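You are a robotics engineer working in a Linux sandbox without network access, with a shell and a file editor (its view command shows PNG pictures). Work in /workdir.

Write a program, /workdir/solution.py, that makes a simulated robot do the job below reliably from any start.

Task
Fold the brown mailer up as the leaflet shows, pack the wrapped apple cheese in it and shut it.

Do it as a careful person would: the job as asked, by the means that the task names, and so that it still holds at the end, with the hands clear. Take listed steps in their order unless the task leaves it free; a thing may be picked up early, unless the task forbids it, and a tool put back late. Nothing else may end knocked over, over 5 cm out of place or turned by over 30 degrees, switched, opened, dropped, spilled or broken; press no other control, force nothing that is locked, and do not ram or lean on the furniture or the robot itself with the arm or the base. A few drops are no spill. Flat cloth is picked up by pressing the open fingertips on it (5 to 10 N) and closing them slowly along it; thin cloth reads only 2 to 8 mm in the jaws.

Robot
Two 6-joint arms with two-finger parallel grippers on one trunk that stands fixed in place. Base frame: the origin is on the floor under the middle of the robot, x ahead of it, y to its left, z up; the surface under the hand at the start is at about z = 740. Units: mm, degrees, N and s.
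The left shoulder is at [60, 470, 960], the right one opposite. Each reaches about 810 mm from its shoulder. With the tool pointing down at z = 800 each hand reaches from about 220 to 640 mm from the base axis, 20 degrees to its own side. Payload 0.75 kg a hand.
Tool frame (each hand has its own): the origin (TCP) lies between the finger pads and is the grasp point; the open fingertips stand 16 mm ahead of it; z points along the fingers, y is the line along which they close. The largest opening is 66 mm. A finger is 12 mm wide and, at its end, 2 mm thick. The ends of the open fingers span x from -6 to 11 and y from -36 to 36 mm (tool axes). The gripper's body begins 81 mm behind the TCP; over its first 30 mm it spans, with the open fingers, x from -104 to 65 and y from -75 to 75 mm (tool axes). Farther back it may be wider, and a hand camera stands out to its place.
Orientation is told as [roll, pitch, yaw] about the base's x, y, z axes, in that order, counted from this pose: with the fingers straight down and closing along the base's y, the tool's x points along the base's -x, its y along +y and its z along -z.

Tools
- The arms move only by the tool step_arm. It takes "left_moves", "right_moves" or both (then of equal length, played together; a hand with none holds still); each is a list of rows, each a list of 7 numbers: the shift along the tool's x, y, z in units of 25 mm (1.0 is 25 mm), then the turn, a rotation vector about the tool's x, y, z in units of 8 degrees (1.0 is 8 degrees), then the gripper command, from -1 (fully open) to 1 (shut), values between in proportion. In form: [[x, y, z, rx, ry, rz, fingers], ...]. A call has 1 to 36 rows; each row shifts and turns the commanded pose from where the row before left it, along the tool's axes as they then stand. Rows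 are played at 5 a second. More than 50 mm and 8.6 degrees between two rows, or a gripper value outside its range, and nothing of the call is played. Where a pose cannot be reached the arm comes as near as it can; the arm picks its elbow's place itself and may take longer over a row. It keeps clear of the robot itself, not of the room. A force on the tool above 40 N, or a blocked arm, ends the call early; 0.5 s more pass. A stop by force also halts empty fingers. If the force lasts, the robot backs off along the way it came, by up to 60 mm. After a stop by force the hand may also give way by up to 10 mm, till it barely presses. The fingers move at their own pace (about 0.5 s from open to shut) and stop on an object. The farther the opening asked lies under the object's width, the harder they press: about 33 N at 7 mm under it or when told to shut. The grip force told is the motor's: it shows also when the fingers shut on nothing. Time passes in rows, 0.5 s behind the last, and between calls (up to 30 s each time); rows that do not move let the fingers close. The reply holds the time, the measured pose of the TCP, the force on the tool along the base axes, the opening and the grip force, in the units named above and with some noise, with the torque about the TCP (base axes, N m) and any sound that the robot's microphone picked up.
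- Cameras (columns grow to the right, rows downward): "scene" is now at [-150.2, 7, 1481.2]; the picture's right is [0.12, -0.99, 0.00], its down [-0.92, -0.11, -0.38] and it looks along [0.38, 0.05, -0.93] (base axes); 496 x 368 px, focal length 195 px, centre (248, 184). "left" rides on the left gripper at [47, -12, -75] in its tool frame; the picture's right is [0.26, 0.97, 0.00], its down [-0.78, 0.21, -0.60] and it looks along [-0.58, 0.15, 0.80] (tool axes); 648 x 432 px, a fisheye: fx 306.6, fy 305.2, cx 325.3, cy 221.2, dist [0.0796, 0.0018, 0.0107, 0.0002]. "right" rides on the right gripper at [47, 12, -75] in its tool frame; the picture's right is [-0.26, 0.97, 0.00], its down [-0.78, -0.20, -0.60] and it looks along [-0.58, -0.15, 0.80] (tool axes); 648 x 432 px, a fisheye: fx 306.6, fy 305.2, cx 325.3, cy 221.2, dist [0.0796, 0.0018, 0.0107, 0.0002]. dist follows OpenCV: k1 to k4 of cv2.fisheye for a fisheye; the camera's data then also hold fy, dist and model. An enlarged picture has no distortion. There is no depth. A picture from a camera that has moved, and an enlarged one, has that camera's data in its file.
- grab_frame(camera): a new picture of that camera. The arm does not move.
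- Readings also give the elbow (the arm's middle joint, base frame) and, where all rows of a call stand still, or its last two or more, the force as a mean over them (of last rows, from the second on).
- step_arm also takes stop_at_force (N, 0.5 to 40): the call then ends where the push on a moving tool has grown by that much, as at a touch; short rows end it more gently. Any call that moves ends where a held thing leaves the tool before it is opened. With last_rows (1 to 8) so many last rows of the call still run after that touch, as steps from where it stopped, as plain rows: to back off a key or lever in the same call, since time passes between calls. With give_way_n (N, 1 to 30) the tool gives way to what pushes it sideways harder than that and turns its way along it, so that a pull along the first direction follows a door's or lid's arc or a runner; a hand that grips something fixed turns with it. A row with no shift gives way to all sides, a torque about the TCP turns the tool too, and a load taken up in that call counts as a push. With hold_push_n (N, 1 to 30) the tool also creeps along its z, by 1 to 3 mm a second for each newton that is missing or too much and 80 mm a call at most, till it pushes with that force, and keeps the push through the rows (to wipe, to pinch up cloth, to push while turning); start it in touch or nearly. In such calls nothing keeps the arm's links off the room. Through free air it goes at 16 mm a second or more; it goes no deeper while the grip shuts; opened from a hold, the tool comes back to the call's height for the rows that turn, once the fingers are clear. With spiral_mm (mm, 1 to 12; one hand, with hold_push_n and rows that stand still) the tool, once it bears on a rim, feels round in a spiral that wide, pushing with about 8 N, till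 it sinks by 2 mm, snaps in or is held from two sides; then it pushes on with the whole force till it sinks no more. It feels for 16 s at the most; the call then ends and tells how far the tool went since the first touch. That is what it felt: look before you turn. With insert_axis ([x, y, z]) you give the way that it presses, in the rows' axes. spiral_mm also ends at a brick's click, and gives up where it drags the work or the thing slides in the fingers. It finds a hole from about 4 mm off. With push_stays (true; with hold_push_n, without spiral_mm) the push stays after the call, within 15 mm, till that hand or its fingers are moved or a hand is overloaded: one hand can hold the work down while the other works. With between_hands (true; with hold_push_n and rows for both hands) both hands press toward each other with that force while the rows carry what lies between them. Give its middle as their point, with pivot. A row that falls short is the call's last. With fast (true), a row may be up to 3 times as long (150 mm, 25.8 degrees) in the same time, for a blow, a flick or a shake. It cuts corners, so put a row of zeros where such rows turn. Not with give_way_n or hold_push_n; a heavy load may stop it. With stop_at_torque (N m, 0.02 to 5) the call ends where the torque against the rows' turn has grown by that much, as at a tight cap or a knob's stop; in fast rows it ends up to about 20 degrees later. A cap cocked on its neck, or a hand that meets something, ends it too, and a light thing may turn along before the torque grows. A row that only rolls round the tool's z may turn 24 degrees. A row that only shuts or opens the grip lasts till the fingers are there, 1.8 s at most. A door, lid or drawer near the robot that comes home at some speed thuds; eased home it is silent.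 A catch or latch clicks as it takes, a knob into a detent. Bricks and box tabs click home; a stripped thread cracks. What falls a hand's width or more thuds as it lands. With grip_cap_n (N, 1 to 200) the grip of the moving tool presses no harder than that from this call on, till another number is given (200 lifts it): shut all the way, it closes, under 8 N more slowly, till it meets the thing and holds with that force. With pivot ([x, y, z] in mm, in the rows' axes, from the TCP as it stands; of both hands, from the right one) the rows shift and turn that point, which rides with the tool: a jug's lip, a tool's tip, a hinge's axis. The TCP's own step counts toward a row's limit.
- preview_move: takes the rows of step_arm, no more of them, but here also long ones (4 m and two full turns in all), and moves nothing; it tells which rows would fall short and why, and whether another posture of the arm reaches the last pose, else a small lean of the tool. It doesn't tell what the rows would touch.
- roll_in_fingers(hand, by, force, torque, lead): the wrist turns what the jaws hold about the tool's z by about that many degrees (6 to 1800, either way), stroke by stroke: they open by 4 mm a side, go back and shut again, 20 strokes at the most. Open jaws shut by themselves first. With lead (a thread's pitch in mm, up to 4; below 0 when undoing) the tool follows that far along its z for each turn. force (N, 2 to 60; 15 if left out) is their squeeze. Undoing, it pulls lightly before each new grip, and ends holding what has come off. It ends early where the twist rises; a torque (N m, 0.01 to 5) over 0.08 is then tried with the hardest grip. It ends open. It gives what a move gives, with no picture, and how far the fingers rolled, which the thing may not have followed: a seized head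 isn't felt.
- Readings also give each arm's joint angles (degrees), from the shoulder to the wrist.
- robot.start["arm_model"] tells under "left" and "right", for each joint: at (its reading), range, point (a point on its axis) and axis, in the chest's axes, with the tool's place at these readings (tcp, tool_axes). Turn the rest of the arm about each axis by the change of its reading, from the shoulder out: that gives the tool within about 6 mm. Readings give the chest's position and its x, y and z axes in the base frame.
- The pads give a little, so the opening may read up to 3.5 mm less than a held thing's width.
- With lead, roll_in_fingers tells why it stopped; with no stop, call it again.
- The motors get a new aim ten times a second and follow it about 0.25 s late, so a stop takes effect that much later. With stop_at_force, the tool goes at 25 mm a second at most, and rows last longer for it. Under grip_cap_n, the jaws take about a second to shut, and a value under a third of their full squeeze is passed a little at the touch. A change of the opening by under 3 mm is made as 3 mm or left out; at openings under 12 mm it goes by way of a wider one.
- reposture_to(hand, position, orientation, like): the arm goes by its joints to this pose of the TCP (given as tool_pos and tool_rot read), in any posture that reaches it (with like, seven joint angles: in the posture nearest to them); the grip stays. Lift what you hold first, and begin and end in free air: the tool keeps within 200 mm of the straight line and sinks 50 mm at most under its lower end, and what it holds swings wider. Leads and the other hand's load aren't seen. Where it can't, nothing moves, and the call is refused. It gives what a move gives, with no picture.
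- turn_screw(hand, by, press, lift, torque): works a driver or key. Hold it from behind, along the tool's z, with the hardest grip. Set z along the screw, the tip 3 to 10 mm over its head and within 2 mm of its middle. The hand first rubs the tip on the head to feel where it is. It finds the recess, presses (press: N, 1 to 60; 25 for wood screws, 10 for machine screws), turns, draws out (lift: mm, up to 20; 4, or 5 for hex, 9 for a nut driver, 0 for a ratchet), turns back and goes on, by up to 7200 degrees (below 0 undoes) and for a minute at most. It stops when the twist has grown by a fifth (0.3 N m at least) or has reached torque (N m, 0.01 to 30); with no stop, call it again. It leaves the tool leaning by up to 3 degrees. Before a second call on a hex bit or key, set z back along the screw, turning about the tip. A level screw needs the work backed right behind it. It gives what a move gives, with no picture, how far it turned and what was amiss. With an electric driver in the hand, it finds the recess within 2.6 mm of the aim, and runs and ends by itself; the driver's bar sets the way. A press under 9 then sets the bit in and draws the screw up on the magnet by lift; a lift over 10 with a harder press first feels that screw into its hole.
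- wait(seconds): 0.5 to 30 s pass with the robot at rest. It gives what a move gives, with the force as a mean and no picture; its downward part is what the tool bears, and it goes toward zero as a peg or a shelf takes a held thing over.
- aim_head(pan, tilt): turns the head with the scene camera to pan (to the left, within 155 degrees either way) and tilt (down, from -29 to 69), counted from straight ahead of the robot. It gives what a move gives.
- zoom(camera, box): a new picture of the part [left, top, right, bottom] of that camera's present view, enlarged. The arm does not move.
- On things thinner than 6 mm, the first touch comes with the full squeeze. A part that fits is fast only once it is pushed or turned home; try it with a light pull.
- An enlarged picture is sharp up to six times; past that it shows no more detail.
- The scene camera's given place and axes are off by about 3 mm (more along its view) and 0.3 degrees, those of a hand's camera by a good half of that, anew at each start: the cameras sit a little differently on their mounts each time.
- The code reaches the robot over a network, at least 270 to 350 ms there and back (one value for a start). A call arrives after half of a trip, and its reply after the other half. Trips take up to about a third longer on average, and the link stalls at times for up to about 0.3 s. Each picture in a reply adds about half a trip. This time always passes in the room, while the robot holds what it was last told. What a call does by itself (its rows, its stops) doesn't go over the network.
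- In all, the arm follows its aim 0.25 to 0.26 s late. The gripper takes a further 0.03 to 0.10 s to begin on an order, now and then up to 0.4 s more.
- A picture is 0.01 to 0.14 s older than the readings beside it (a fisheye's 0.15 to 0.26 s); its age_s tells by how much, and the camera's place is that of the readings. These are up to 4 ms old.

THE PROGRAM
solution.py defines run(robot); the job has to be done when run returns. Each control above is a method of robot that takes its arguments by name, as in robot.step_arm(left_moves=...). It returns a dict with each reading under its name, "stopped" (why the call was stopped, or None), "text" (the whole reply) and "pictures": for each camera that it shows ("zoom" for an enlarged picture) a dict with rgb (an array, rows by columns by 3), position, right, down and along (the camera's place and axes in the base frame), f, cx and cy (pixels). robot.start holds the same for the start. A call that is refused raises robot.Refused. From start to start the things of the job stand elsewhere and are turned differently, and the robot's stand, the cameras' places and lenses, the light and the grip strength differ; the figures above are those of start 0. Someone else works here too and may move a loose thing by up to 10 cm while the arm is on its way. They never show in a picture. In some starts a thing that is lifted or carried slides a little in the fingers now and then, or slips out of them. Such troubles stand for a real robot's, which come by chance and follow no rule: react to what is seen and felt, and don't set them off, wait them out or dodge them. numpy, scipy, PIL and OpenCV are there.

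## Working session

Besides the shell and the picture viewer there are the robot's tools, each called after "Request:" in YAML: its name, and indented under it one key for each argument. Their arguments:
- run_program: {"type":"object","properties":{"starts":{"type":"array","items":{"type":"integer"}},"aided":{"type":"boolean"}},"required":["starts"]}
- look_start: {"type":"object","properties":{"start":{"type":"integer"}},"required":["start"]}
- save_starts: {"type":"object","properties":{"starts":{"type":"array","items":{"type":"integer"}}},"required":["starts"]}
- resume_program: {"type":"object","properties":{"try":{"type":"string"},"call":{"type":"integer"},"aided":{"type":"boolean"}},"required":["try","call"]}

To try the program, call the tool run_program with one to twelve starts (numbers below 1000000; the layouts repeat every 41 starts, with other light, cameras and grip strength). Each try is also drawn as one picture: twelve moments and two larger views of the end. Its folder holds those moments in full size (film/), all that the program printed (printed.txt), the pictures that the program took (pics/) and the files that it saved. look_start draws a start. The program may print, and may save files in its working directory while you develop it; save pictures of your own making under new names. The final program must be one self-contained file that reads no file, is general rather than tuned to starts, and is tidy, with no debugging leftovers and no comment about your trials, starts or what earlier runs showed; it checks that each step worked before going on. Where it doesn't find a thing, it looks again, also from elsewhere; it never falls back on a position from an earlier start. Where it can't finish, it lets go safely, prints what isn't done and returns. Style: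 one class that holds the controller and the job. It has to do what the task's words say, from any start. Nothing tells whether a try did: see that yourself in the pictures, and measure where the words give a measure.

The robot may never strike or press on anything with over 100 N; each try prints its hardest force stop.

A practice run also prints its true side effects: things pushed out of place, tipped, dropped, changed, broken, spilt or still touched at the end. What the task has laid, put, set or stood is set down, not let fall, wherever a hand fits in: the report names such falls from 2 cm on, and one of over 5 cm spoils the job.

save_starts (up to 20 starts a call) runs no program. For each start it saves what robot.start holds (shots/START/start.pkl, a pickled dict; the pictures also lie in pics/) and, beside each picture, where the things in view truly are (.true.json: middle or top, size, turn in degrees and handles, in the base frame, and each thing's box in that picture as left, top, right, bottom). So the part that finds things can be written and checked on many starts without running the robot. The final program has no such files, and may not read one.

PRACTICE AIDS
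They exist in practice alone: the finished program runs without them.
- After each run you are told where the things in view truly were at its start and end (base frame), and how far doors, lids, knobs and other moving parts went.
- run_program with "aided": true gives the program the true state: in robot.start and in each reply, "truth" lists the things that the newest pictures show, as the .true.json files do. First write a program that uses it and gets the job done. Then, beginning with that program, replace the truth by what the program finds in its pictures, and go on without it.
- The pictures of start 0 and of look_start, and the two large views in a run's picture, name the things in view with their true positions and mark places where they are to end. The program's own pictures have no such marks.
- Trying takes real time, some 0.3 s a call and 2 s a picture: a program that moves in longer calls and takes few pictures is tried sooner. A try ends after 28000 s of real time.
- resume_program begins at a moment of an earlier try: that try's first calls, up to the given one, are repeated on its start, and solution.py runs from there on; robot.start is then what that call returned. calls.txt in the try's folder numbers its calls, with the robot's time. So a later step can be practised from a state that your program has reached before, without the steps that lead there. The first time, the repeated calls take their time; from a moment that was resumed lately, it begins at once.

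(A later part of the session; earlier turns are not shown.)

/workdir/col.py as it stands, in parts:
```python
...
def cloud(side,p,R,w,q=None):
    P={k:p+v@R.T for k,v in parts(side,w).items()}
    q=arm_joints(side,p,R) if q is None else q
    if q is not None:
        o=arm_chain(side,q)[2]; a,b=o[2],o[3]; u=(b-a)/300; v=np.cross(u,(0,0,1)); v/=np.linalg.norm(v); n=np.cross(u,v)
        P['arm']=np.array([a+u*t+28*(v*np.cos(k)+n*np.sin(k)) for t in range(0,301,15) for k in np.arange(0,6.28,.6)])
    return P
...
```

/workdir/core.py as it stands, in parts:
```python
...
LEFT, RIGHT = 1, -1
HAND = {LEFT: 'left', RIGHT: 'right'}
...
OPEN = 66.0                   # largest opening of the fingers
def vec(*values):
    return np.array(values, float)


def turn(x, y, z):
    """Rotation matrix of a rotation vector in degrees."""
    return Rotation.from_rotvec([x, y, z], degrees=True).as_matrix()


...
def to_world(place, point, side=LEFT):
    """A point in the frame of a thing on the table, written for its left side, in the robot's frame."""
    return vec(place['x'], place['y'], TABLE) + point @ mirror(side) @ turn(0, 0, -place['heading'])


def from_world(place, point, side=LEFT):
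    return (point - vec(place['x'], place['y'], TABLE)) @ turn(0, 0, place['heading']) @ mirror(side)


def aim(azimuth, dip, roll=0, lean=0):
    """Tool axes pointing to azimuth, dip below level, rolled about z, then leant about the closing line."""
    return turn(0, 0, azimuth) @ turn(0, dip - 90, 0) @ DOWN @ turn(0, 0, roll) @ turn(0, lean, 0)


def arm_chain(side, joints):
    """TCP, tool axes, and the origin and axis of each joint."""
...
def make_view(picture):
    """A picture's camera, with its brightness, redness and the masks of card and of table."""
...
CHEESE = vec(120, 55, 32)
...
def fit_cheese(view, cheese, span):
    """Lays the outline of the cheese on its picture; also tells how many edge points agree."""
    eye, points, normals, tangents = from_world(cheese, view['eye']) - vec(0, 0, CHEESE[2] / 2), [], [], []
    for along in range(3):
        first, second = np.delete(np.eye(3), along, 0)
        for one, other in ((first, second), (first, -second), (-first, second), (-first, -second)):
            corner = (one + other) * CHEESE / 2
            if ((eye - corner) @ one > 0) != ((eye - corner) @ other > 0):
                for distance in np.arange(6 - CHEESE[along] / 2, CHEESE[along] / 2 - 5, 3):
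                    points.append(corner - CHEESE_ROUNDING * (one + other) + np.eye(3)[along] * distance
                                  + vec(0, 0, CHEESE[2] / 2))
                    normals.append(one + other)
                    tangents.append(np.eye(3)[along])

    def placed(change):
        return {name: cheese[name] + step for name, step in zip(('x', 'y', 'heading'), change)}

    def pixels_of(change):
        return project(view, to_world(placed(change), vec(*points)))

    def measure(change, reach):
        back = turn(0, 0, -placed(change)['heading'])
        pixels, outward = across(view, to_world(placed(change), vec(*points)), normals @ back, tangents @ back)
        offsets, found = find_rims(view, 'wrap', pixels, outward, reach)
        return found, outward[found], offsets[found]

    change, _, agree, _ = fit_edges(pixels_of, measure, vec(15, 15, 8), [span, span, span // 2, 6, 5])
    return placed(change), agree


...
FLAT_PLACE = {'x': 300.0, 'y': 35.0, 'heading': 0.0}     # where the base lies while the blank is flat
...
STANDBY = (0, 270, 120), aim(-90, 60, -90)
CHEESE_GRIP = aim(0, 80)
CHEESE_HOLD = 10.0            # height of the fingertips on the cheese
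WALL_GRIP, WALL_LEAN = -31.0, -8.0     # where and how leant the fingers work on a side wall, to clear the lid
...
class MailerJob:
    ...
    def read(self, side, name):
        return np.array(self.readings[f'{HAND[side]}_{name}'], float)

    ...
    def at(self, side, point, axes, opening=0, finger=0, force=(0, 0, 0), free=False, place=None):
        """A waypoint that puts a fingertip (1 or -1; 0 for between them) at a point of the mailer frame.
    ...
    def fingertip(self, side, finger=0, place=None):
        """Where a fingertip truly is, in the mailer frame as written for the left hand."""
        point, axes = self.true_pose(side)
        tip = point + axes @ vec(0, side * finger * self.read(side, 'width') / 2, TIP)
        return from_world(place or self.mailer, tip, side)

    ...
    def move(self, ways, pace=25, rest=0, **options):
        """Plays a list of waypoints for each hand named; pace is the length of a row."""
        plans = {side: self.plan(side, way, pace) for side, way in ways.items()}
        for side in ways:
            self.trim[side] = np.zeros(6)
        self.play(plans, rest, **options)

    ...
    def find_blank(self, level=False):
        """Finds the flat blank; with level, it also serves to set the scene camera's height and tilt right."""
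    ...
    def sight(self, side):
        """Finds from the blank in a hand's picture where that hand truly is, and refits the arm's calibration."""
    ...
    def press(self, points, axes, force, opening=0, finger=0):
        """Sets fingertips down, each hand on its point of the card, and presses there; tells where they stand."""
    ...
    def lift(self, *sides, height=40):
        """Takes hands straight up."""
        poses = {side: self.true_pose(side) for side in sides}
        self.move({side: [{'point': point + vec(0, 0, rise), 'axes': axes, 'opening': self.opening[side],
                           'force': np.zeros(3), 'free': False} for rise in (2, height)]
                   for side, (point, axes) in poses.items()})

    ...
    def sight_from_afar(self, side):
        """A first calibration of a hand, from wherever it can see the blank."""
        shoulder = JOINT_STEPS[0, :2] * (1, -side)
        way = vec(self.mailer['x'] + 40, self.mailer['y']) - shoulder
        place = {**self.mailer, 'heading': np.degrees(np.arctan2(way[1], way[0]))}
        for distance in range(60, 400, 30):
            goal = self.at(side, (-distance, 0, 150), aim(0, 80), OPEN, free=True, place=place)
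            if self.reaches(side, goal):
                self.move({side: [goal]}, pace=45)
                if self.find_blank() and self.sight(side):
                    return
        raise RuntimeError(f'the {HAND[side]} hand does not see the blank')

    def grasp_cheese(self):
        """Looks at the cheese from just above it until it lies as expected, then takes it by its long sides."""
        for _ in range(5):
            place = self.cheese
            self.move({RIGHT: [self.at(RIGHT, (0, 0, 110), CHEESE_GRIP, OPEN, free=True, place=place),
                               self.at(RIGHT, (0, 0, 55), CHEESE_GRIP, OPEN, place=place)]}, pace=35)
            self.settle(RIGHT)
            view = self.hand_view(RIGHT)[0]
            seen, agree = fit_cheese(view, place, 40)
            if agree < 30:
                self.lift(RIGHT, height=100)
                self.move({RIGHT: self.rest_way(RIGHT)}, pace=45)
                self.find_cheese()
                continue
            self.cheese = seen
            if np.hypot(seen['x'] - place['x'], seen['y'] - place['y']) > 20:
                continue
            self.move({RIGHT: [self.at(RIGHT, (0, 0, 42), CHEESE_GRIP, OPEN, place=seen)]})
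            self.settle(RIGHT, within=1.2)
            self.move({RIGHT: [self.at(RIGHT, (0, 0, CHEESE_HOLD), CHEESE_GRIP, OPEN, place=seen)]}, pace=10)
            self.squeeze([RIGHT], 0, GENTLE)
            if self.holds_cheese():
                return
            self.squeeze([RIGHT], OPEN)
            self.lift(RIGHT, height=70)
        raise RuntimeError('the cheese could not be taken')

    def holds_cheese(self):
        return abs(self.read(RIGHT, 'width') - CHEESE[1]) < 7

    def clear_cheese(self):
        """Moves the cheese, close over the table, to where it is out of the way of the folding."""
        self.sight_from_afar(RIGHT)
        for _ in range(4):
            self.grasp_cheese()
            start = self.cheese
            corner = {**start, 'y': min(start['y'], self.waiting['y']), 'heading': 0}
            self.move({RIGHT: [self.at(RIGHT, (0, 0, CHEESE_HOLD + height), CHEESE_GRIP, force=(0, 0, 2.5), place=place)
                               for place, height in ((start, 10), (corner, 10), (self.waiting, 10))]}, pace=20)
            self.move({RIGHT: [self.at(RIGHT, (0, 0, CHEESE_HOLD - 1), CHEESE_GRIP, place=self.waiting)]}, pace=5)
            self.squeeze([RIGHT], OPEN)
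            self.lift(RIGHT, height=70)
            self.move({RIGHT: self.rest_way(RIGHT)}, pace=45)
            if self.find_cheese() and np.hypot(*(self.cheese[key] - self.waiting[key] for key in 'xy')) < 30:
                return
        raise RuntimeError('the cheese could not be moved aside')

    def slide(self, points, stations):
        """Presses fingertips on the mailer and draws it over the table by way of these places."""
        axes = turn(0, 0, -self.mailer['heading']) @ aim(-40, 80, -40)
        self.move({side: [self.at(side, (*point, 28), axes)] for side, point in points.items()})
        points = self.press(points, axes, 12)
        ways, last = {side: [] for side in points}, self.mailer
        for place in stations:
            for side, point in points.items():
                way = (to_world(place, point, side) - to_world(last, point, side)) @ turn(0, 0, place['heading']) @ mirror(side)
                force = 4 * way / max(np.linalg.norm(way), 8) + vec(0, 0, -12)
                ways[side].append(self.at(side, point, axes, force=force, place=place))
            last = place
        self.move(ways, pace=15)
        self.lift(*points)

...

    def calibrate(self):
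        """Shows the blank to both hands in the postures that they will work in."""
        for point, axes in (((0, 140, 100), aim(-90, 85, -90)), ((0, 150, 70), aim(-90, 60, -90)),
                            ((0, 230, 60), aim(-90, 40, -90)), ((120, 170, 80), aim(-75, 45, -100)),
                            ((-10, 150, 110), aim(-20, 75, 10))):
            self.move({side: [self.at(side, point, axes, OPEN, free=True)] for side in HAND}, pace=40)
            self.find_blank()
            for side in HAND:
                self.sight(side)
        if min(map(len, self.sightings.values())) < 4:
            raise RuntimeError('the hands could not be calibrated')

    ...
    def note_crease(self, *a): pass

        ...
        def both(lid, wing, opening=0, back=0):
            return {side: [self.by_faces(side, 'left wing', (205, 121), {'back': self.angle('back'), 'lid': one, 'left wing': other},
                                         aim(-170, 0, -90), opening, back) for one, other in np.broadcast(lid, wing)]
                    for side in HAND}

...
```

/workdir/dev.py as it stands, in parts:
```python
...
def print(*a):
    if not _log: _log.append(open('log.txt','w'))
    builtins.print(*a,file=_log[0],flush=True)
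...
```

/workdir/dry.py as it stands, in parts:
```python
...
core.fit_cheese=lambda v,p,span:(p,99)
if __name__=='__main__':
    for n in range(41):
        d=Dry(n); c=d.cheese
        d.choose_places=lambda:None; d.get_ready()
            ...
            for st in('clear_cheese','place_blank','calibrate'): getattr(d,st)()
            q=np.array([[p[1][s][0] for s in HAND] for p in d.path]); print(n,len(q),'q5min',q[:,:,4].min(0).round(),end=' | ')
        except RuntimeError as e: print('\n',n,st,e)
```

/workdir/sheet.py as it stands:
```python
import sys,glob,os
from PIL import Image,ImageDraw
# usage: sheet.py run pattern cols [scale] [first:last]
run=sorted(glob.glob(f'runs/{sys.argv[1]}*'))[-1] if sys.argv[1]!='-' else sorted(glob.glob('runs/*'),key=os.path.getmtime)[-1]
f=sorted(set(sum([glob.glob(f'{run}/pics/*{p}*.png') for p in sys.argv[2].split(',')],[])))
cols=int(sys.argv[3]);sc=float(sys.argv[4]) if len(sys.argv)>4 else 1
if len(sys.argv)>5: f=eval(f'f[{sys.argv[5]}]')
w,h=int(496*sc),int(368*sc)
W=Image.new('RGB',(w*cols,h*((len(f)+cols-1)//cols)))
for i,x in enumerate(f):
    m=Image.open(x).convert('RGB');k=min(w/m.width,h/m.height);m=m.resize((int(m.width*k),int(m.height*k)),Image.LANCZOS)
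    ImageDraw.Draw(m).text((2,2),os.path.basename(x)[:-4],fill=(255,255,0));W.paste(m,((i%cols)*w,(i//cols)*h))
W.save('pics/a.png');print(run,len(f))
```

View /workdir/runs/058_start29/film.png

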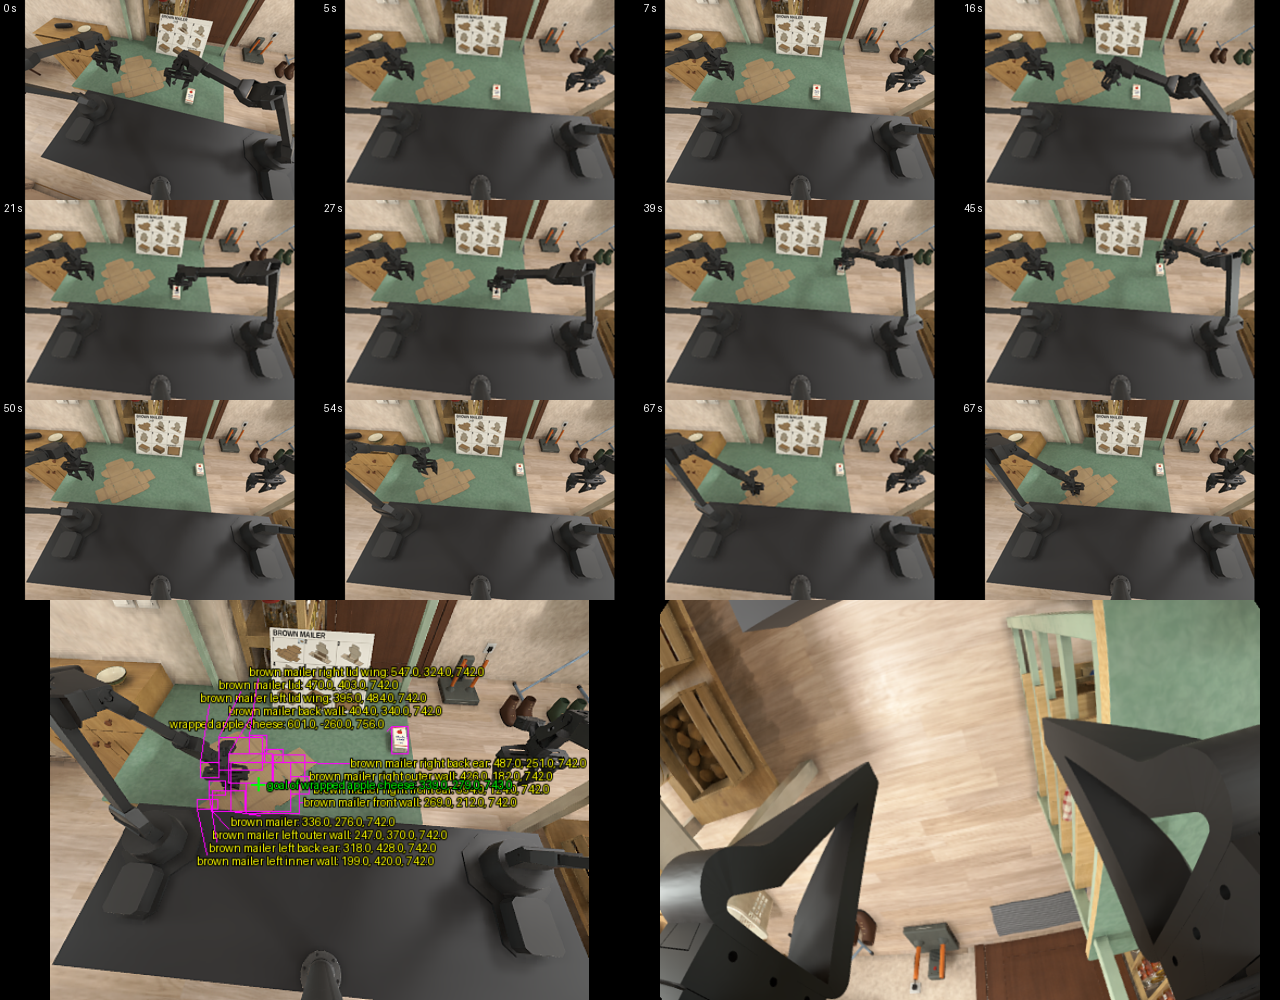

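```bash
cd /workdir && python3 - <<'E'
s=open('core.py').read()
a=s.index("    def slide(self, points, stations):"); b=s.index("    def calibrate(self):")
s=s[:a]+'''    def sliding_axes(self, points):
        """Two hands lean apart; a single one trails behind its way."""
        lean = -40 if len(points) == 2 else 40
        return turn(0, 0, -self.mailer['heading']) @ aim(lean, 81, lean)

    def slide(self, points, stations):
        """Presses fingertips on the mailer and draws it over the table by way of these places."""
        axes, keys, last = self.sliding_axes(points), ('x', 'y', 'heading'), self.mailer
        self.move({side: [self.at(side, (*point, 28), axes)] for side, point in points.items()})
        points = self.press(points, axes, 10)
        for station in stations:
            start, end = (vec(*map(place.get, keys)) for place in (last, station))
            for values in np.linspace(start, end, 2 + int(np.linalg.norm((end - start) * (1, 1, 2.4)) / 70))[1:]:
                place, ways = dict(zip(keys, values)), {}
                for side, point in points.items():
                    point[2] = self.fingertip(side)[2]
                    way = from_world(place, to_world(last, point, side), side) - point
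                    ways[side] = [self.at(side, point, axes, force=-4 * way / max(np.linalg.norm(way), 8) - (0, 0, 10), place=place)]
                self.move(ways, pace=15)
                self.note_crease(points, 0)
                last = place
        self.lift(*points)

    def place_blank(self):
        """Draws the blank to the middle with the left hand and squares it up with both."""
        for _ in range(7):
            self.find_blank()
            off = distance(self.mailer, FLAT_PLACE)
            if off < 14 and abs(self.mailer['heading']) < 3:
                return
            if off > 90:
                points = {LEFT: (np.clip(390 - self.mailer['x'], 65, 110), 40)}
            else:
                points = {side: (np.clip(side * self.mailer['heading'] * 3, 0, 95), 130) for side in HAND}
            self.move({side: [self.at(side, (*point, 110), self.sliding_axes(points), OPEN, free=True)]
                       for side, point in points.items()}, pace=45)
            before = self.mailer
            self.find_blank()
            if distance(self.mailer, before) > 10 or not all([self.sight(side) for side in points]):
                continue
            if len(points) == 2:
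                self.slide(points, [FLAT_PLACE])
            else:
                goal = {**self.mailer, 'x': FLAT_PLACE['x'] + 15}
                self.slide(points, [goal, {**goal, 'y': FLAT_PLACE['y']}])
            self.lift(*points, height=70)
        raise RuntimeError('the blank could not be laid in the middle')

'''+s[b:]
s=s.replace('''def aim(azimuth''','''def distance(place, other):
    return np.hypot(place['x'] - other['x'], place['y'] - other['y'])


def aim(azimuth''',1)
s=s.replace("np.hypot(seen['x'] - place['x'], seen['y'] - place['y']) > 20","distance(seen, place) > 20")
s=s.replace("np.hypot(*(self.cheese[key] - self.waiting[key] for key in 'xy')) < 30","distance(self.cheese, self.waiting) < 30")
s=s.replace('''        axes = turn(0, 0, -self.mailer['heading']) @ aim(-40, 80, -40)
        self.move({side: [self.at(side, (*point, 90), axes, free=True)] for side, point in points.items()}, pace=45)''','''        self.move({side: [self.at(side, (*point, 90), self.sliding_axes(points), free=True)]
                   for side, point in points.items()}, pace=45)''')
s=s.replace("for distance in np.arange(6 - CHEESE[along]","for offset in np.arange(6 - CHEESE[along]").replace("np.eye(3)[along] * distance","np.eye(3)[along] * offset")
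s=s.replace("for distance in range(60, 400, 30):","for offset in range(60, 400, 30):").replace("(-distance, 0, 150)","(-offset, 0, 150)")
open('core.py','w').write(s)
d=open('dry.py').read()
d=d.replace("print(n,len(q),'q5min',q[:,:,4].min(0).round(),end=' | ')","X=min(pts[:,0][pts[:,2]<850].min(initial=999) for p in d.path[::3] for s in HAND for pts in col.cloud(s,*arm_chain(s,p[1][s][0])[:2],p[1][s][1]).values()); print(n,*q[:,:,4].min(0).round().astype(int),round(X),end=' | ')").replace("if __name__=='__main__':\n","if __name__=='__main__':\n    import col\n")
open('dry.py','w').write(d)
E
python3 dry.py
```

```text
0 23 27 223 | 1 28 23 223 | 2 27 27 222 | 3 28 23 224 | 4 27 20 221 | 5 27 21 215 | 6 27 21 222 | 7 27 24 222 | 8 27 20 221 | 9 27 27 222 | 10 27 22 223 | 11 26 25 226 | 12 28 19 173 | 13 27 27 222 | 14 26 27 226 | 15 27 25 223 | 16 28 23 224 | 17 28 26 224 | 18 28 24 200 | 19 27 21 221 | 20 29 20 191 | 21 29 26 227 | 22 27 23 222 | 23 26 27 226 | 24 27 27 222 | 25 27 27 223 | 26 26 27 224 | 27 27 20 223 | 28 26 24 226 | 29 23 27 230 | 30 28 27 223 | 31 28 27 225 | 32 29 27 229 | 33 27 23 222 | 34 27 27 222 | 35 26 22 224 | 36 26 23 222 | 37 28 20 224 | 38 27 23 222 | 39 20 17 185 | 40 27 27 222 | 
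```

```bash
cd /workdir && python3 - <<'E'
s=open('core.py').read()
s=s.replace("CHEESE_GRIP = aim(0, 80)\n","")
s=s.replace('''        """Looks at the cheese from just above it until it lies as expected, then takes it by its long sides."""
        for _ in range(5):
            place = self.cheese
''','''        """Looks at the cheese from just above until it lies as expected, takes it by its long sides; gives the grip."""
        for _ in range(5):
            place = self.cheese
            grip = aim(0, np.interp(place['x'], (220, 310), (108, 80)))
''')
s=s.replace('''            if self.holds_cheese():
                return
''','''            if self.holds_cheese():
                return grip
''')
s=s.replace('''            self.grasp_cheese()
            start = self.cheese''','''            grip, start = self.grasp_cheese(), self.cheese''')
s=s.replace('''        self.grasp_cheese()
        level = aim(-90, 80)''','''        grip = self.grasp_cheese()
        level = turn(0, 0, -90) @ grip''')
s=s.replace("CHEESE_GRIP","grip")
open('core.py','w').write(s)
E
python3 dry.py
```

```text
0 23 27 223 | 1 28 23 223 | 2 27 27 222 | 3 28 23 224 | 4 27 20 221 | 5 27 25 222 | 6 27 22 222 | 7 27 24 222 | 8 27 20 221 | 9 27 27 222 | 10 27 22 223 | 11 26 25 226 | 12 28 27 200 | 13 27 27 222 | 14 26 27 226 | 15 27 25 223 | 16 28 23 224 | 17 28 26 224 | 18 28 27 214 | 19 27 24 223 | 20 29 27 210 | 21 29 26 227 | 22 27 23 222 | 23 26 27 226 | 24 27 27 222 | 25 27 27 223 | 26 26 27 224 | 27 27 20 223 | 28 26 24 226 | 29 23 27 230 | 30 28 27 223 | 31 28 27 225 | 32 29 27 229 | 33 27 23 222 | 34 27 27 222 | 35 26 22 224 | 36 26 23 222 | 37 28 20 224 | 38 27 23 222 | 39 20 27 207 | 40 27 27 222 | 
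```

Request:
run_program:
  starts: [0,29,12]
  aided: true

```text
start 0: the program ran to its end; ended at 84 s after 54 calls; force stops 0; side effects: none; picture: runs/059_start0/film.png
truly, at the start (base frame, mm): brown mailer middle [370.0, 352.0, 741.0], turned -73.0 degrees; wrapped apple cheese middle [352.0, -80.0, 756.0], turned -90.0 degrees; brown mailer inside top [374.0, 353.0, 743.0], turned -73.0 degrees; brown mailer left outer wall middle [332.0, 477.0, 741.0], turned to 0.0 degrees (shut 90.0, open 0.0); brown mailer left wall top middle [322.0, 510.0, 741.0], turned to 0.0 degrees (shut 90.0, open 0.0); brown mailer left front ear middle [247.0, 443.0, 741.0], turned to -0.0 degrees (shut 90.0, open 0.0); brown mailer left inner wall middle [312.0, 543.0, 741.0], turned to 0.0 degrees (shut 90.0, open 0.0); brown mailer left back ear middle [422.0, 496.0, 741.0], turned to 0.0 degrees (shut 90.0, open 0.0); brown mailer front wall middle [281.0, 325.0, 741.0], turned to 0.0 degrees (shut 90.0, open 0.0); brown mailer right front ear middle [318.0, 208.0, 741.0], turned to -0.0 degrees (shut 90.0, open 0.0); brown mailer right inner wall middle [428.0, 162.0, 741.0], turned to 0.0 degrees (shut 90.0, open 0.0); brown mailer back wall middle [459.0, 379.0, 741.0], turned to -0.0 degrees (shut 90.0, open 0.0); brown mailer right wall top middle [418.0, 195.0, 741.0], turned to 0.0 degrees (shut 90.0, open 0.0); brown mailer left lid wing middle [515.0, 512.0, 741.0], turned to 0.0 degrees (shut 90.0, open 0.0); brown mailer right outer wall middle [408.0, 228.0, 741.0], turned to 0.0 degrees (shut 90.0, open 0.0); brown mailer lid middle [546.0, 406.0, 741.0], turned to 0.0 degrees (shut 90.0, open 0.0)
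truly, at the end (base frame, mm): brown mailer middle [370.0, 352.0, 741.0], turned -73.0 degrees; wrapped apple cheese middle [352.0, -80.0, 756.0], turned -90.0 degrees; brown mailer inside top [374.0, 353.0, 743.0], turned -73.0 degrees; brown mailer left front ear middle [247.0, 443.0, 741.0], turned to -0.0 degrees (shut 90.0, open 0.0); brown mailer left outer wall middle [332.0, 477.0, 741.0], turned to 0.0 degrees (shut 90.0, open 0.0); brown mailer left wall top middle [322.0, 510.0, 741.0], turned to 0.0 degrees (shut 90.0, open 0.0); brown mailer left inner wall middle [312.0, 543.0, 741.0], turned to 0.0 degrees (shut 90.0, open 0.0); brown mailer front wall middle [281.0, 325.0, 741.0], turned to 0.0 degrees (shut 90.0, open 0.0); brown mailer left back ear middle [422.0, 496.0, 741.0], turned to 0.0 degrees (shut 90.0, open 0.0); brown mailer back wall middle [459.0, 379.0, 741.0], turned to -0.0 degrees (shut 90.0, open 0.0); brown mailer left lid wing middle [515.0, 512.0, 741.0], turned to 0.0 degrees (shut 90.0, open 0.0); brown mailer right front ear middle [318.0, 208.0, 741.0], turned to -0.0 degrees (shut 90.0, open 0.0); brown mailer right outer wall middle [408.0, 228.0, 741.0], turned to 0.0 degrees (shut 90.0, open 0.0); brown mailer lid middle [546.0, 406.0, 741.0], turned to 0.0 degrees (shut 90.0, open 0.0); brown mailer right back ear middle [493.0, 262.0, 741.0], turned to 0.0 degrees (shut 90.0, open 0.0); brown mailer right wall top middle [418.0, 195.0, 741.0], turned to 0.0 degrees (shut 90.0, open 0.0)
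truly, parts that move: brown mailer left outer wall turns from 90 (shut) to 0 (open) degrees: 0 at the start, 0 to 0 on the way, 0 at the end; brown mailer left wall top turns from 90 (shut) to 0 (open) degrees: 0 at the start, 0 to 0 on the way, 0 at the end; brown mailer left front ear turns from 90 (shut) to 0 (open) degrees: -0 at the start, -0 to -0 on the way, -0 at the end; brown mailer left inner wall turns from 90 (shut) to 0 (open) degrees: 0 at the start, 0 to 0 on the way, 0 at the end; brown mailer left back ear turns from 90 (shut) to 0 (open) degrees: 0 at the start, 0 to 0 on the way, 0 at the end; brown mailer front wall turns from 90 (shut) to 0 (open) degrees: 0 at the start, 0 to 0 on the way, 0 at the end; brown mailer right front ear turns from 90 (shut) to 0 (open) degrees: -0 at the start, -0 to -0 on the way, -0 at the end; brown mailer right inner wall turns from 90 (shut) to 0 (open) degrees: 0 at the start, 0 to 0 on the way, 0 at the end

start 29: the program ran to its end; ended at 88 s after 60 calls; force stops 0; side effects: none; picture: runs/059_start29/film.png
truly, at the start (base frame, mm): brown mailer middle [410.0, 317.0, 741.0], turned -55.0 degrees; wrapped apple cheese middle [360.0, -72.0, 756.0], turned -91.0 degrees; brown mailer inside top [413.0, 319.0, 743.0], turned -55.0 degrees; brown mailer left front ear middle [265.0, 366.0, 741.0], turned to -0.0 degrees (shut 90.0, open 0.0); brown mailer left wall top middle [316.0, 453.0, 741.0], turned to 0.0 degrees (shut 90.0, open 0.0); brown mailer left outer wall middle [336.0, 424.0, 741.0], turned to 0.0 degrees (shut 90.0, open 0.0); brown mailer left inner wall middle [297.0, 481.0, 741.0], turned to 0.0 degrees (shut 90.0, open 0.0); brown mailer right front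 ear middle [404.0, 164.0, 741.0], turned to -0.0 degrees (shut 90.0, open 0.0); brown mailer left back ear middle [416.0, 470.0, 741.0], turned to 0.0 degrees (shut 90.0, open 0.0); brown mailer front wall middle [333.0, 265.0, 741.0], turned to 0.0 degrees (shut 90.0, open 0.0); brown mailer back wall middle [486.0, 370.0, 741.0], turned to -0.0 degrees (shut 90.0, open 0.0); brown mailer right wall top middle [503.0, 181.0, 741.0], turned to 0.0 degrees (shut 90.0, open 0.0); brown mailer right outer wall middle [483.0, 210.0, 741.0], turned to 0.0 degrees (shut 90.0, open 0.0); brown mailer right inner wall middle [523.0, 153.0, 741.0], turned to 0.0 degrees (shut 90.0, open 0.0); brown mailer left lid wing middle [500.0, 513.0, 741.0], turned to 0.0 degrees (shut 90.0, open 0.0); brown mailer lid middle [562.0, 422.0, 741.0], turned to 0.0 degrees (shut 90.0, open 0.0)
truly, at the end (base frame, mm): brown mailer middle [362.0, 68.0, 741.0], turned -42.0 degrees; wrapped apple cheese middle [589.0, -262.0, 756.0], turned -90.0 degrees; brown mailer inside top [365.0, 71.0, 743.0], turned -42.0 degrees; brown mailer back wall middle [425.0, 137.0, 741.0], turned to -0.0 degrees (shut 90.0, open 0.0); brown mailer left outer wall middle [266.0, 155.0, 742.0], turned to 0.0 degrees (shut 90.0, open 0.0); brown mailer left back ear middle [333.0, 218.0, 742.0], turned to 0.0 degrees (shut 90.0, open 0.0); brown mailer front wall middle [300.0, -1.0, 742.0], turned to 0.0 degrees (shut 90.0, open 0.0); brown mailer left wall top middle [240.0, 178.0, 742.0], turned to -0.0 degrees (shut 90.0, open 0.0); brown mailer left front ear middle [210.0, 82.0, 742.0], turned to 0.0 degrees (shut 90.0, open 0.0); brown mailer right outer wall middle [459.0, -19.0, 742.0], turned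 to 0.0 degrees (shut 90.0, open 0.0); brown mailer lid middle [486.0, 205.0, 742.0], turned to 0.0 degrees (shut 90.0, open 0.0); brown mailer right back ear middle [514.0, 54.0, 742.0], turned to 0.0 degrees (shut 90.0, open 0.0); brown mailer left inner wall middle [214.0, 201.0, 742.0], turned to 0.0 degrees (shut 90.0, open 0.0); brown mailer left lid wing middle [404.0, 280.0, 742.0], turned to 0.0 degrees (shut 90.0, open 0.0); brown mailer right front ear middle [391.0, -82.0, 742.0], turned to 0.0 degrees (shut 90.0, open 0.0); brown mailer right wall top middle [484.0, -43.0, 742.0], turned to -0.0 degrees (shut 90.0, open 0.0)
truly, parts that move: brown mailer left front ear turns from 90 (shut) to 0 (open) degrees: -0 at the start, -0 to -0 on the way, 0 at the end; brown mailer left wall top turns from 90 (shut) to 0 (open) degrees: 0 at the start, 0 to 0 on the way, -0 at the end; brown mailer left outer wall turns from 90 (shut) to 0 (open) degrees: 0 at the start, 0 to 0 on the way, 0 at the end; brown mailer left inner wall turns from 90 (shut) to 0 (open) degrees: 0 at the start, 0 to 0 on the way, 0 at the end; brown mailer right front ear turns from 90 (shut) to 0 (open) degrees: -0 at the start, -0 to -0 on the way, 0 at the end; brown mailer left back ear turns from 90 (shut) to 0 (open) degrees: 0 at the start, 0 to 0 on the way, 0 at the end; brown mailer front wall turns from 90 (shut) to 0 (open) degrees: 0 at the start, 0 to 0 on the way, 0 at the end; brown mailer back wall turns from 90 (shut) to 0 (open) degrees: -0 at the start, -0 to -0 on the way, -0 at the end

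start 12: the program ran to its end; ended at 48 s after 28 calls; force stops 0; side effects: none; picture: runs/059_start12/film.png
truly, at the start (base frame, mm): brown mailer middle [252.0, 242.0, 741.0], turned -106.0 degrees; wrapped apple cheese middle [256.0, -131.0, 756.0], turned -86.0 degrees; brown mailer inside top [256.0, 241.0, 743.0], turned -106.0 degrees; brown mailer right back ear middle [306.0, 98.0, 741.0], turned to 0.0 degrees (shut 90.0, open 0.0); brown mailer right inner wall middle [196.0, 51.0, 741.0], turned to 0.0 degrees (shut 90.0, open 0.0); brown mailer right wall top middle [206.0, 84.0, 741.0], turned to 0.0 degrees (shut 90.0, open 0.0); brown mailer right outer wall middle [215.0, 117.0, 741.0], turned to 0.0 degrees (shut 90.0, open 0.0); brown mailer right lid wing middle [399.0, 84.0, 741.0], turned to 0.0 degrees (shut 90.0, open 0.0); brown mailer back wall middle [341.0, 216.0, 741.0], turned to -0.0 degrees (shut 90.0, open 0.0); brown mailer lid middle [429.0, 190.0, 741.0], turned to 0.0 degrees (shut 90.0, open 0.0); brown mailer left wall top middle [298.0, 400.0, 741.0], turned to 0.0 degrees (shut 90.0, open 0.0); brown mailer left outer wall middle [288.0, 366.0, 741.0], turned to 0.0 degrees (shut 90.0, open 0.0); brown mailer left inner wall middle [308.0, 433.0, 741.0], turned to 0.0 degrees (shut 90.0, open 0.0); brown mailer front wall middle [163.0, 268.0, 741.0], turned to 0.0 degrees (shut 90.0, open 0.0); brown mailer left front ear middle [198.0, 385.0, 741.0], turned to -0.0 degrees (shut 90.0, open 0.0); brown mailer tuck flap middle [513.0, 165.0, 741.0], turned to 0.0 degrees (shut 90.0, open 0.0)
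truly, at the end (base frame, mm): brown mailer middle [252.0, 242.0, 741.0], turned -106.0 degrees; wrapped apple cheese middle [588.0, -322.0, 756.0], turned -89.0 degrees; brown mailer inside top [256.0, 241.0, 743.0], turned -106.0 degrees; brown mailer left inner wall middle [308.0, 433.0, 741.0], turned to 0.0 degrees (shut 90.0, open 0.0); brown mailer left wall top middle [298.0, 400.0, 741.0], turned to 0.0 degrees (shut 90.0, open 0.0); brown mailer left outer wall middle [288.0, 366.0, 741.0], turned to 0.0 degrees (shut 90.0, open 0.0); brown mailer left front ear middle [198.0, 385.0, 741.0], turned to -0.0 degrees (shut 90.0, open 0.0); brown mailer left back ear middle [374.0, 333.0, 741.0], turned to 0.0 degrees (shut 90.0, open 0.0); brown mailer front wall middle [163.0, 268.0, 741.0], turned to 0.0 degrees (shut 90.0, open 0.0); brown mailer left lid wing middle [461.0, 296.0, 741.0], turned to 0.0 degrees (shut 90.0, open 0.0); brown mailer back wall middle [341.0, 216.0, 741.0], turned to -0.0 degrees (shut 90.0, open 0.0); brown mailer lid middle [429.0, 190.0, 741.0], turned to 0.0 degrees (shut 90.0, open 0.0); brown mailer right outer wall middle [215.0, 117.0, 741.0], turned to 0.0 degrees (shut 90.0, open 0.0); brown mailer right back ear middle [306.0, 98.0, 741.0], turned to 0.0 degrees (shut 90.0, open 0.0); brown mailer tuck flap middle [513.0, 165.0, 741.0], turned to 0.0 degrees (shut 90.0, open 0.0); brown mailer right wall top middle [206.0, 84.0, 741.0], turned to 0.0 degrees (shut 90.0, open 0.0)
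truly, parts that move: brown mailer right back ear turns from 90 (shut) to 0 (open) degrees: 0 at the start, 0 to 0 on the way, 0 at the end; brown mailer right inner wall turns from 90 (shut) to 0 (open) degrees: 0 at the start, 0 to 0 on the way, 0 at the end; brown mailer right wall top turns from 90 (shut) to 0 (open) degrees: 0 at the start, 0 to 0 on the way, 0 at the end; brown mailer right outer wall turns from 90 (shut) to 0 (open) degrees: 0 at the start, 0 to 0 on the way, 0 at the end; brown mailer right lid wing turns from 90 (shut) to 0 (open) degrees: 0 at the start, 0 to 0 on the way, 0 at the end; brown mailer back wall turns from 90 (shut) to 0 (open) degrees: -0 at the start, -0 to -0 on the way, -0 at the end; brown mailer lid turns from 90 (shut) to 0 (open) degrees: 0 at the start, 0 to 0 on the way, 0 at the end; brown mailer left wall top turns from 90 (shut) to 0 (open) degrees: 0 at the start, 0 to 0 on the way, 0 at the end
```

```bash
cd /workdir && cat > e.sh <<'E'
# tail of logs without traceback noise
n=$(ls -d runs/*/ | tail -1 | cut -c6-8)
for r in runs/${n}_*; do echo "## $r"; grep -v '^ *[~^]*$' $r/log.txt | grep -v "File \|^ *self\.\|plans =\|try: f\|raceback\|getattr" | sed 's/  */ /g' | cut -c1-${2:-150} | tail -${1:-7}; done
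E
sh e.sh 11; python3 sheet.py 059_start0 right,zoom 4 0.7
```

```text
## runs/059_start0
== get_ready: call 8 t 9.7 372.3 346.2 16.8
sight right True [ 0.5 -1.1 -2.2] [-1. -3.2 4.4] [ 0.7 0.1 0.1 -2.7 -0.4 -3.7 -1.8 -1.4 -0.8 0.3 0.2 0.1]
 d.stages('get_ready','clear_cheese','place_blank','calibrate')
 grip, start = self.grasp_cheese(), self.cheese
 raise RuntimeError('the cheese could not be taken')
RuntimeError: the cheese could not be taken
## runs/059_start12
== get_ready: call 8 t 10.4 251.3 234.8 -16.3
sight right True [-8.9 6.5 3.1] [3.2 0.3 2.3] [ 0.4 -0.2 -0. 1.4 -2.8 -1.9 -1.9 -5.2 -1.4 0.8 0.1 0. ]
 end = self.joints_for(side, goal['point'], goal['axes'])
 raise RuntimeError(f'the {HAND[side]} hand cannot reach {np.round(point)}')
RuntimeError: the right hand cannot reach [850. 638. 866.]
## runs/059_start29
51 l tip [30.4 63.7 6.3] err [-1.8 -0.1 0.2] F [ 8.1 -0.8 5.3] w 0.0 [30.4 63.7 6.3] 26.2
52 l tip [-4.6 88.4 5.6] err [-1.2 0.4 -0.7] F [7.9 0. 7. ] w 0.0 [-4.6 88.4 5.6] 25.9
53 l tip [-41.7 31.2 6.3] err [0.7 2. 0.7] F [-3.5 8.7 14.4] w 0.0 [-41.7 31.2 6.3] 25.3
54 l tip [-81.1 -26.9 6.4] err [1.3 1.5 0.1] F [-4.1 8.7 14.9] w 0.0 [-81.1 -26.9 6.4] 25.9
55 l tip [-120.7 -84.5 7. ] err [1.2 1.3 0.6] F [-1.8 9.4 13.7] w 0.0 [-120.7 -84.5 7. ] 25.3
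56 l tip [-158.8 -142. 7.3] err [2.5 2.1 0.3] F [-2.8 10.7 11.7] w 0.0 [-158.8 -142. 7.3] 26.0
y", line 71, in stages
 for side, point in points.items()}, pace=45)
 end = self.joints_for(side, goal['point'], goal['axes'])
 raise RuntimeError(f'the {HAND[side]} hand cannot reach {np.round(point)}')
RuntimeError: the right hand cannot reach [453. -23. 866.]
runs/059_start0 15
```

View /workdir/pics/a.png

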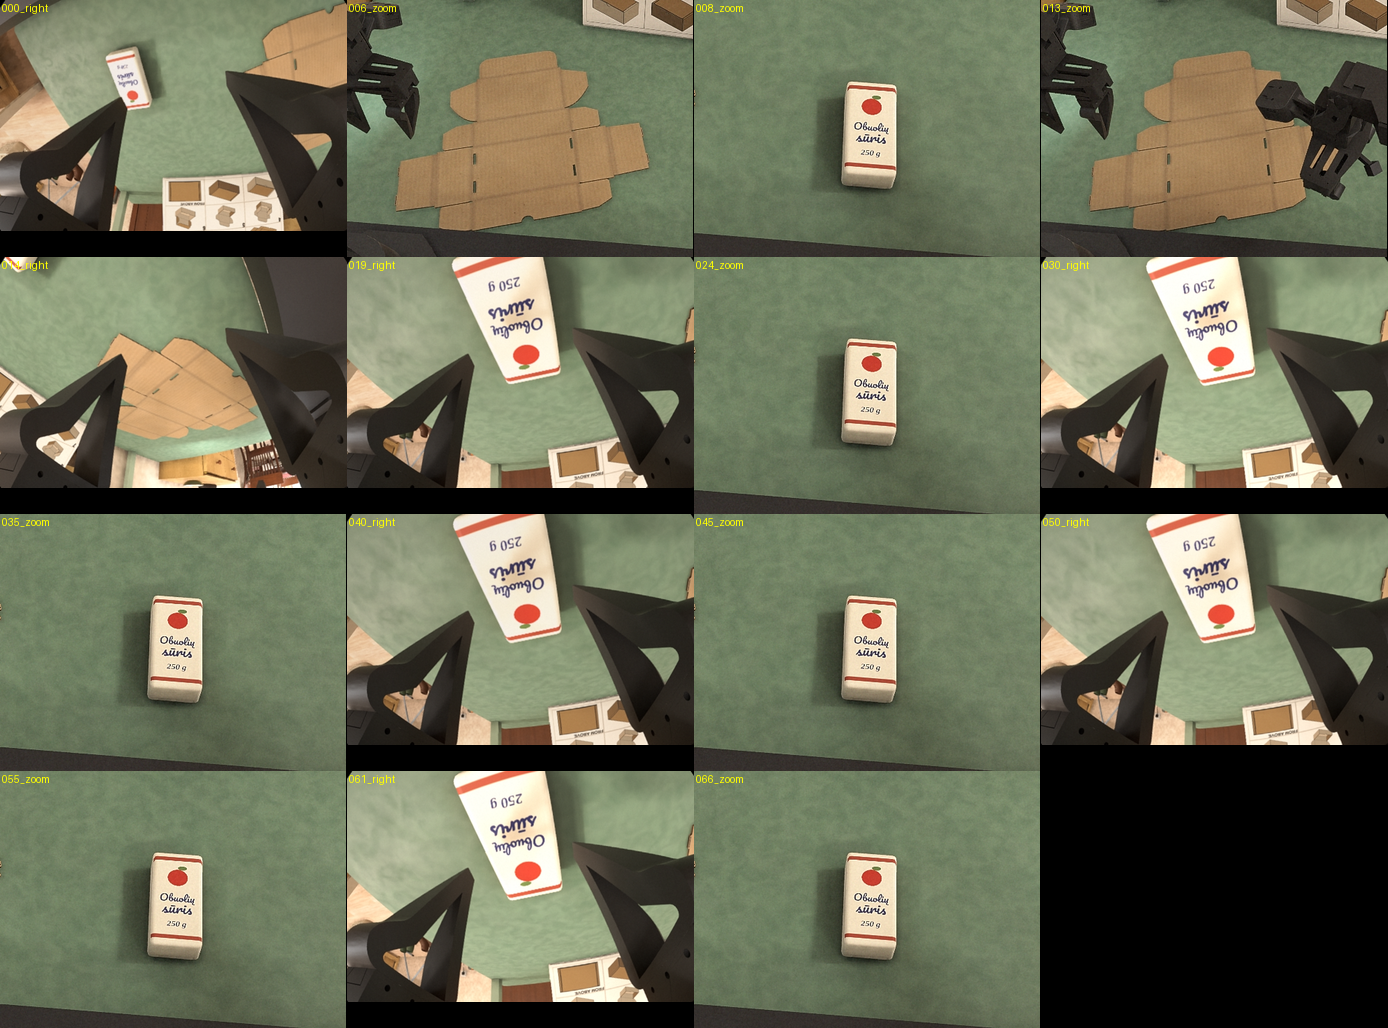

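```bash
cd /workdir && ls runs/059_start0/pics | head -8; cat runs/059_start0/pics/019_right.json | head -c 600; cat > t.py <<'E'
from core import *
from PIL import Image
import json,pickle
np.set_printoptions(precision=3,suppress=True,linewidth=200)
def load(f):
    p=json.load(open(f+'.json')); p['rgb']=np.array(Image.open(f+'.png').convert('RGB')); return p
if __name__=='__main__':
  v=make_view(load('runs/059_start0/pics/019_right'))
  for n,(x,y) in dict(tabL=(130,80),tabR=(450,60),tabB=(330,280),ch=(250,60),card=(643,130)).items(): print(n,v['rgb'][y,x],v['redness'][y,x])
  S={}
  for n in range(46):
    st=pickle.load(open(f'shots/{n}/start.pkl','rb'))
    for c in('scene','left','right'):
        v=make_view(st['pictures'][c]); r=v['redness']; g=v['rgb']
        y=(g[...,1]-g[...,2])/(g[...,1]+g[...,2])
        m=(r<0)&(v['light']>45)&(y>0)
        h,e=np.histogram(r[m],np.arange(-.2,0.001,.005)); S.setdefault(c,[]).append(e[h.argmax()])
  for c in S: print(c,np.percentile(S[c],[0,5,25,50,75,95,100]))
E
python3 t.py; python3 sheet.py 059_start12 scene,zoom 3 0.9 -3:
```

```text
000_left.json
000_left.png
000_right.json
000_right.png
000_scene.json
000_scene.png
005_scene.json
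005_scene.png
{"position": [295.0, -67.3, 881.6], "right": [0.3598, 0.9308, 0.0648], "down": [0.6539, -0.3011, 0.694], "along": [0.6656, -0.2073, -0.7169], "f": 306.6, "cx": 325.3, "cy": 221.2, "fy": 305.2, "dist": [0.0796, 0.0018, 0.0107, 0.0002], "model": "fisheye", "age_s": 0.156}tabL [162.334 171.062 140.759] -0.026179558
tabR [137.636 152.643 119.285] -0.051701255
tabB [154.267 168.568 134.016] -0.044297233
ch [257.533 250.163 233.809] 0.014516526
card [207.976 163.184 115.347] 0.120680936
scene [-0.12  -0.099 -0.08  -0.07  -0.056 -0.005 -0.005]
left [-0.11  -0.102 -0.085 -0.072 -0.07  -0.047 -0.015]
right [-0.12  -0.1   -0.084 -0.075 -0.065 -0.046 -0.035]
runs/059_start12 3
```

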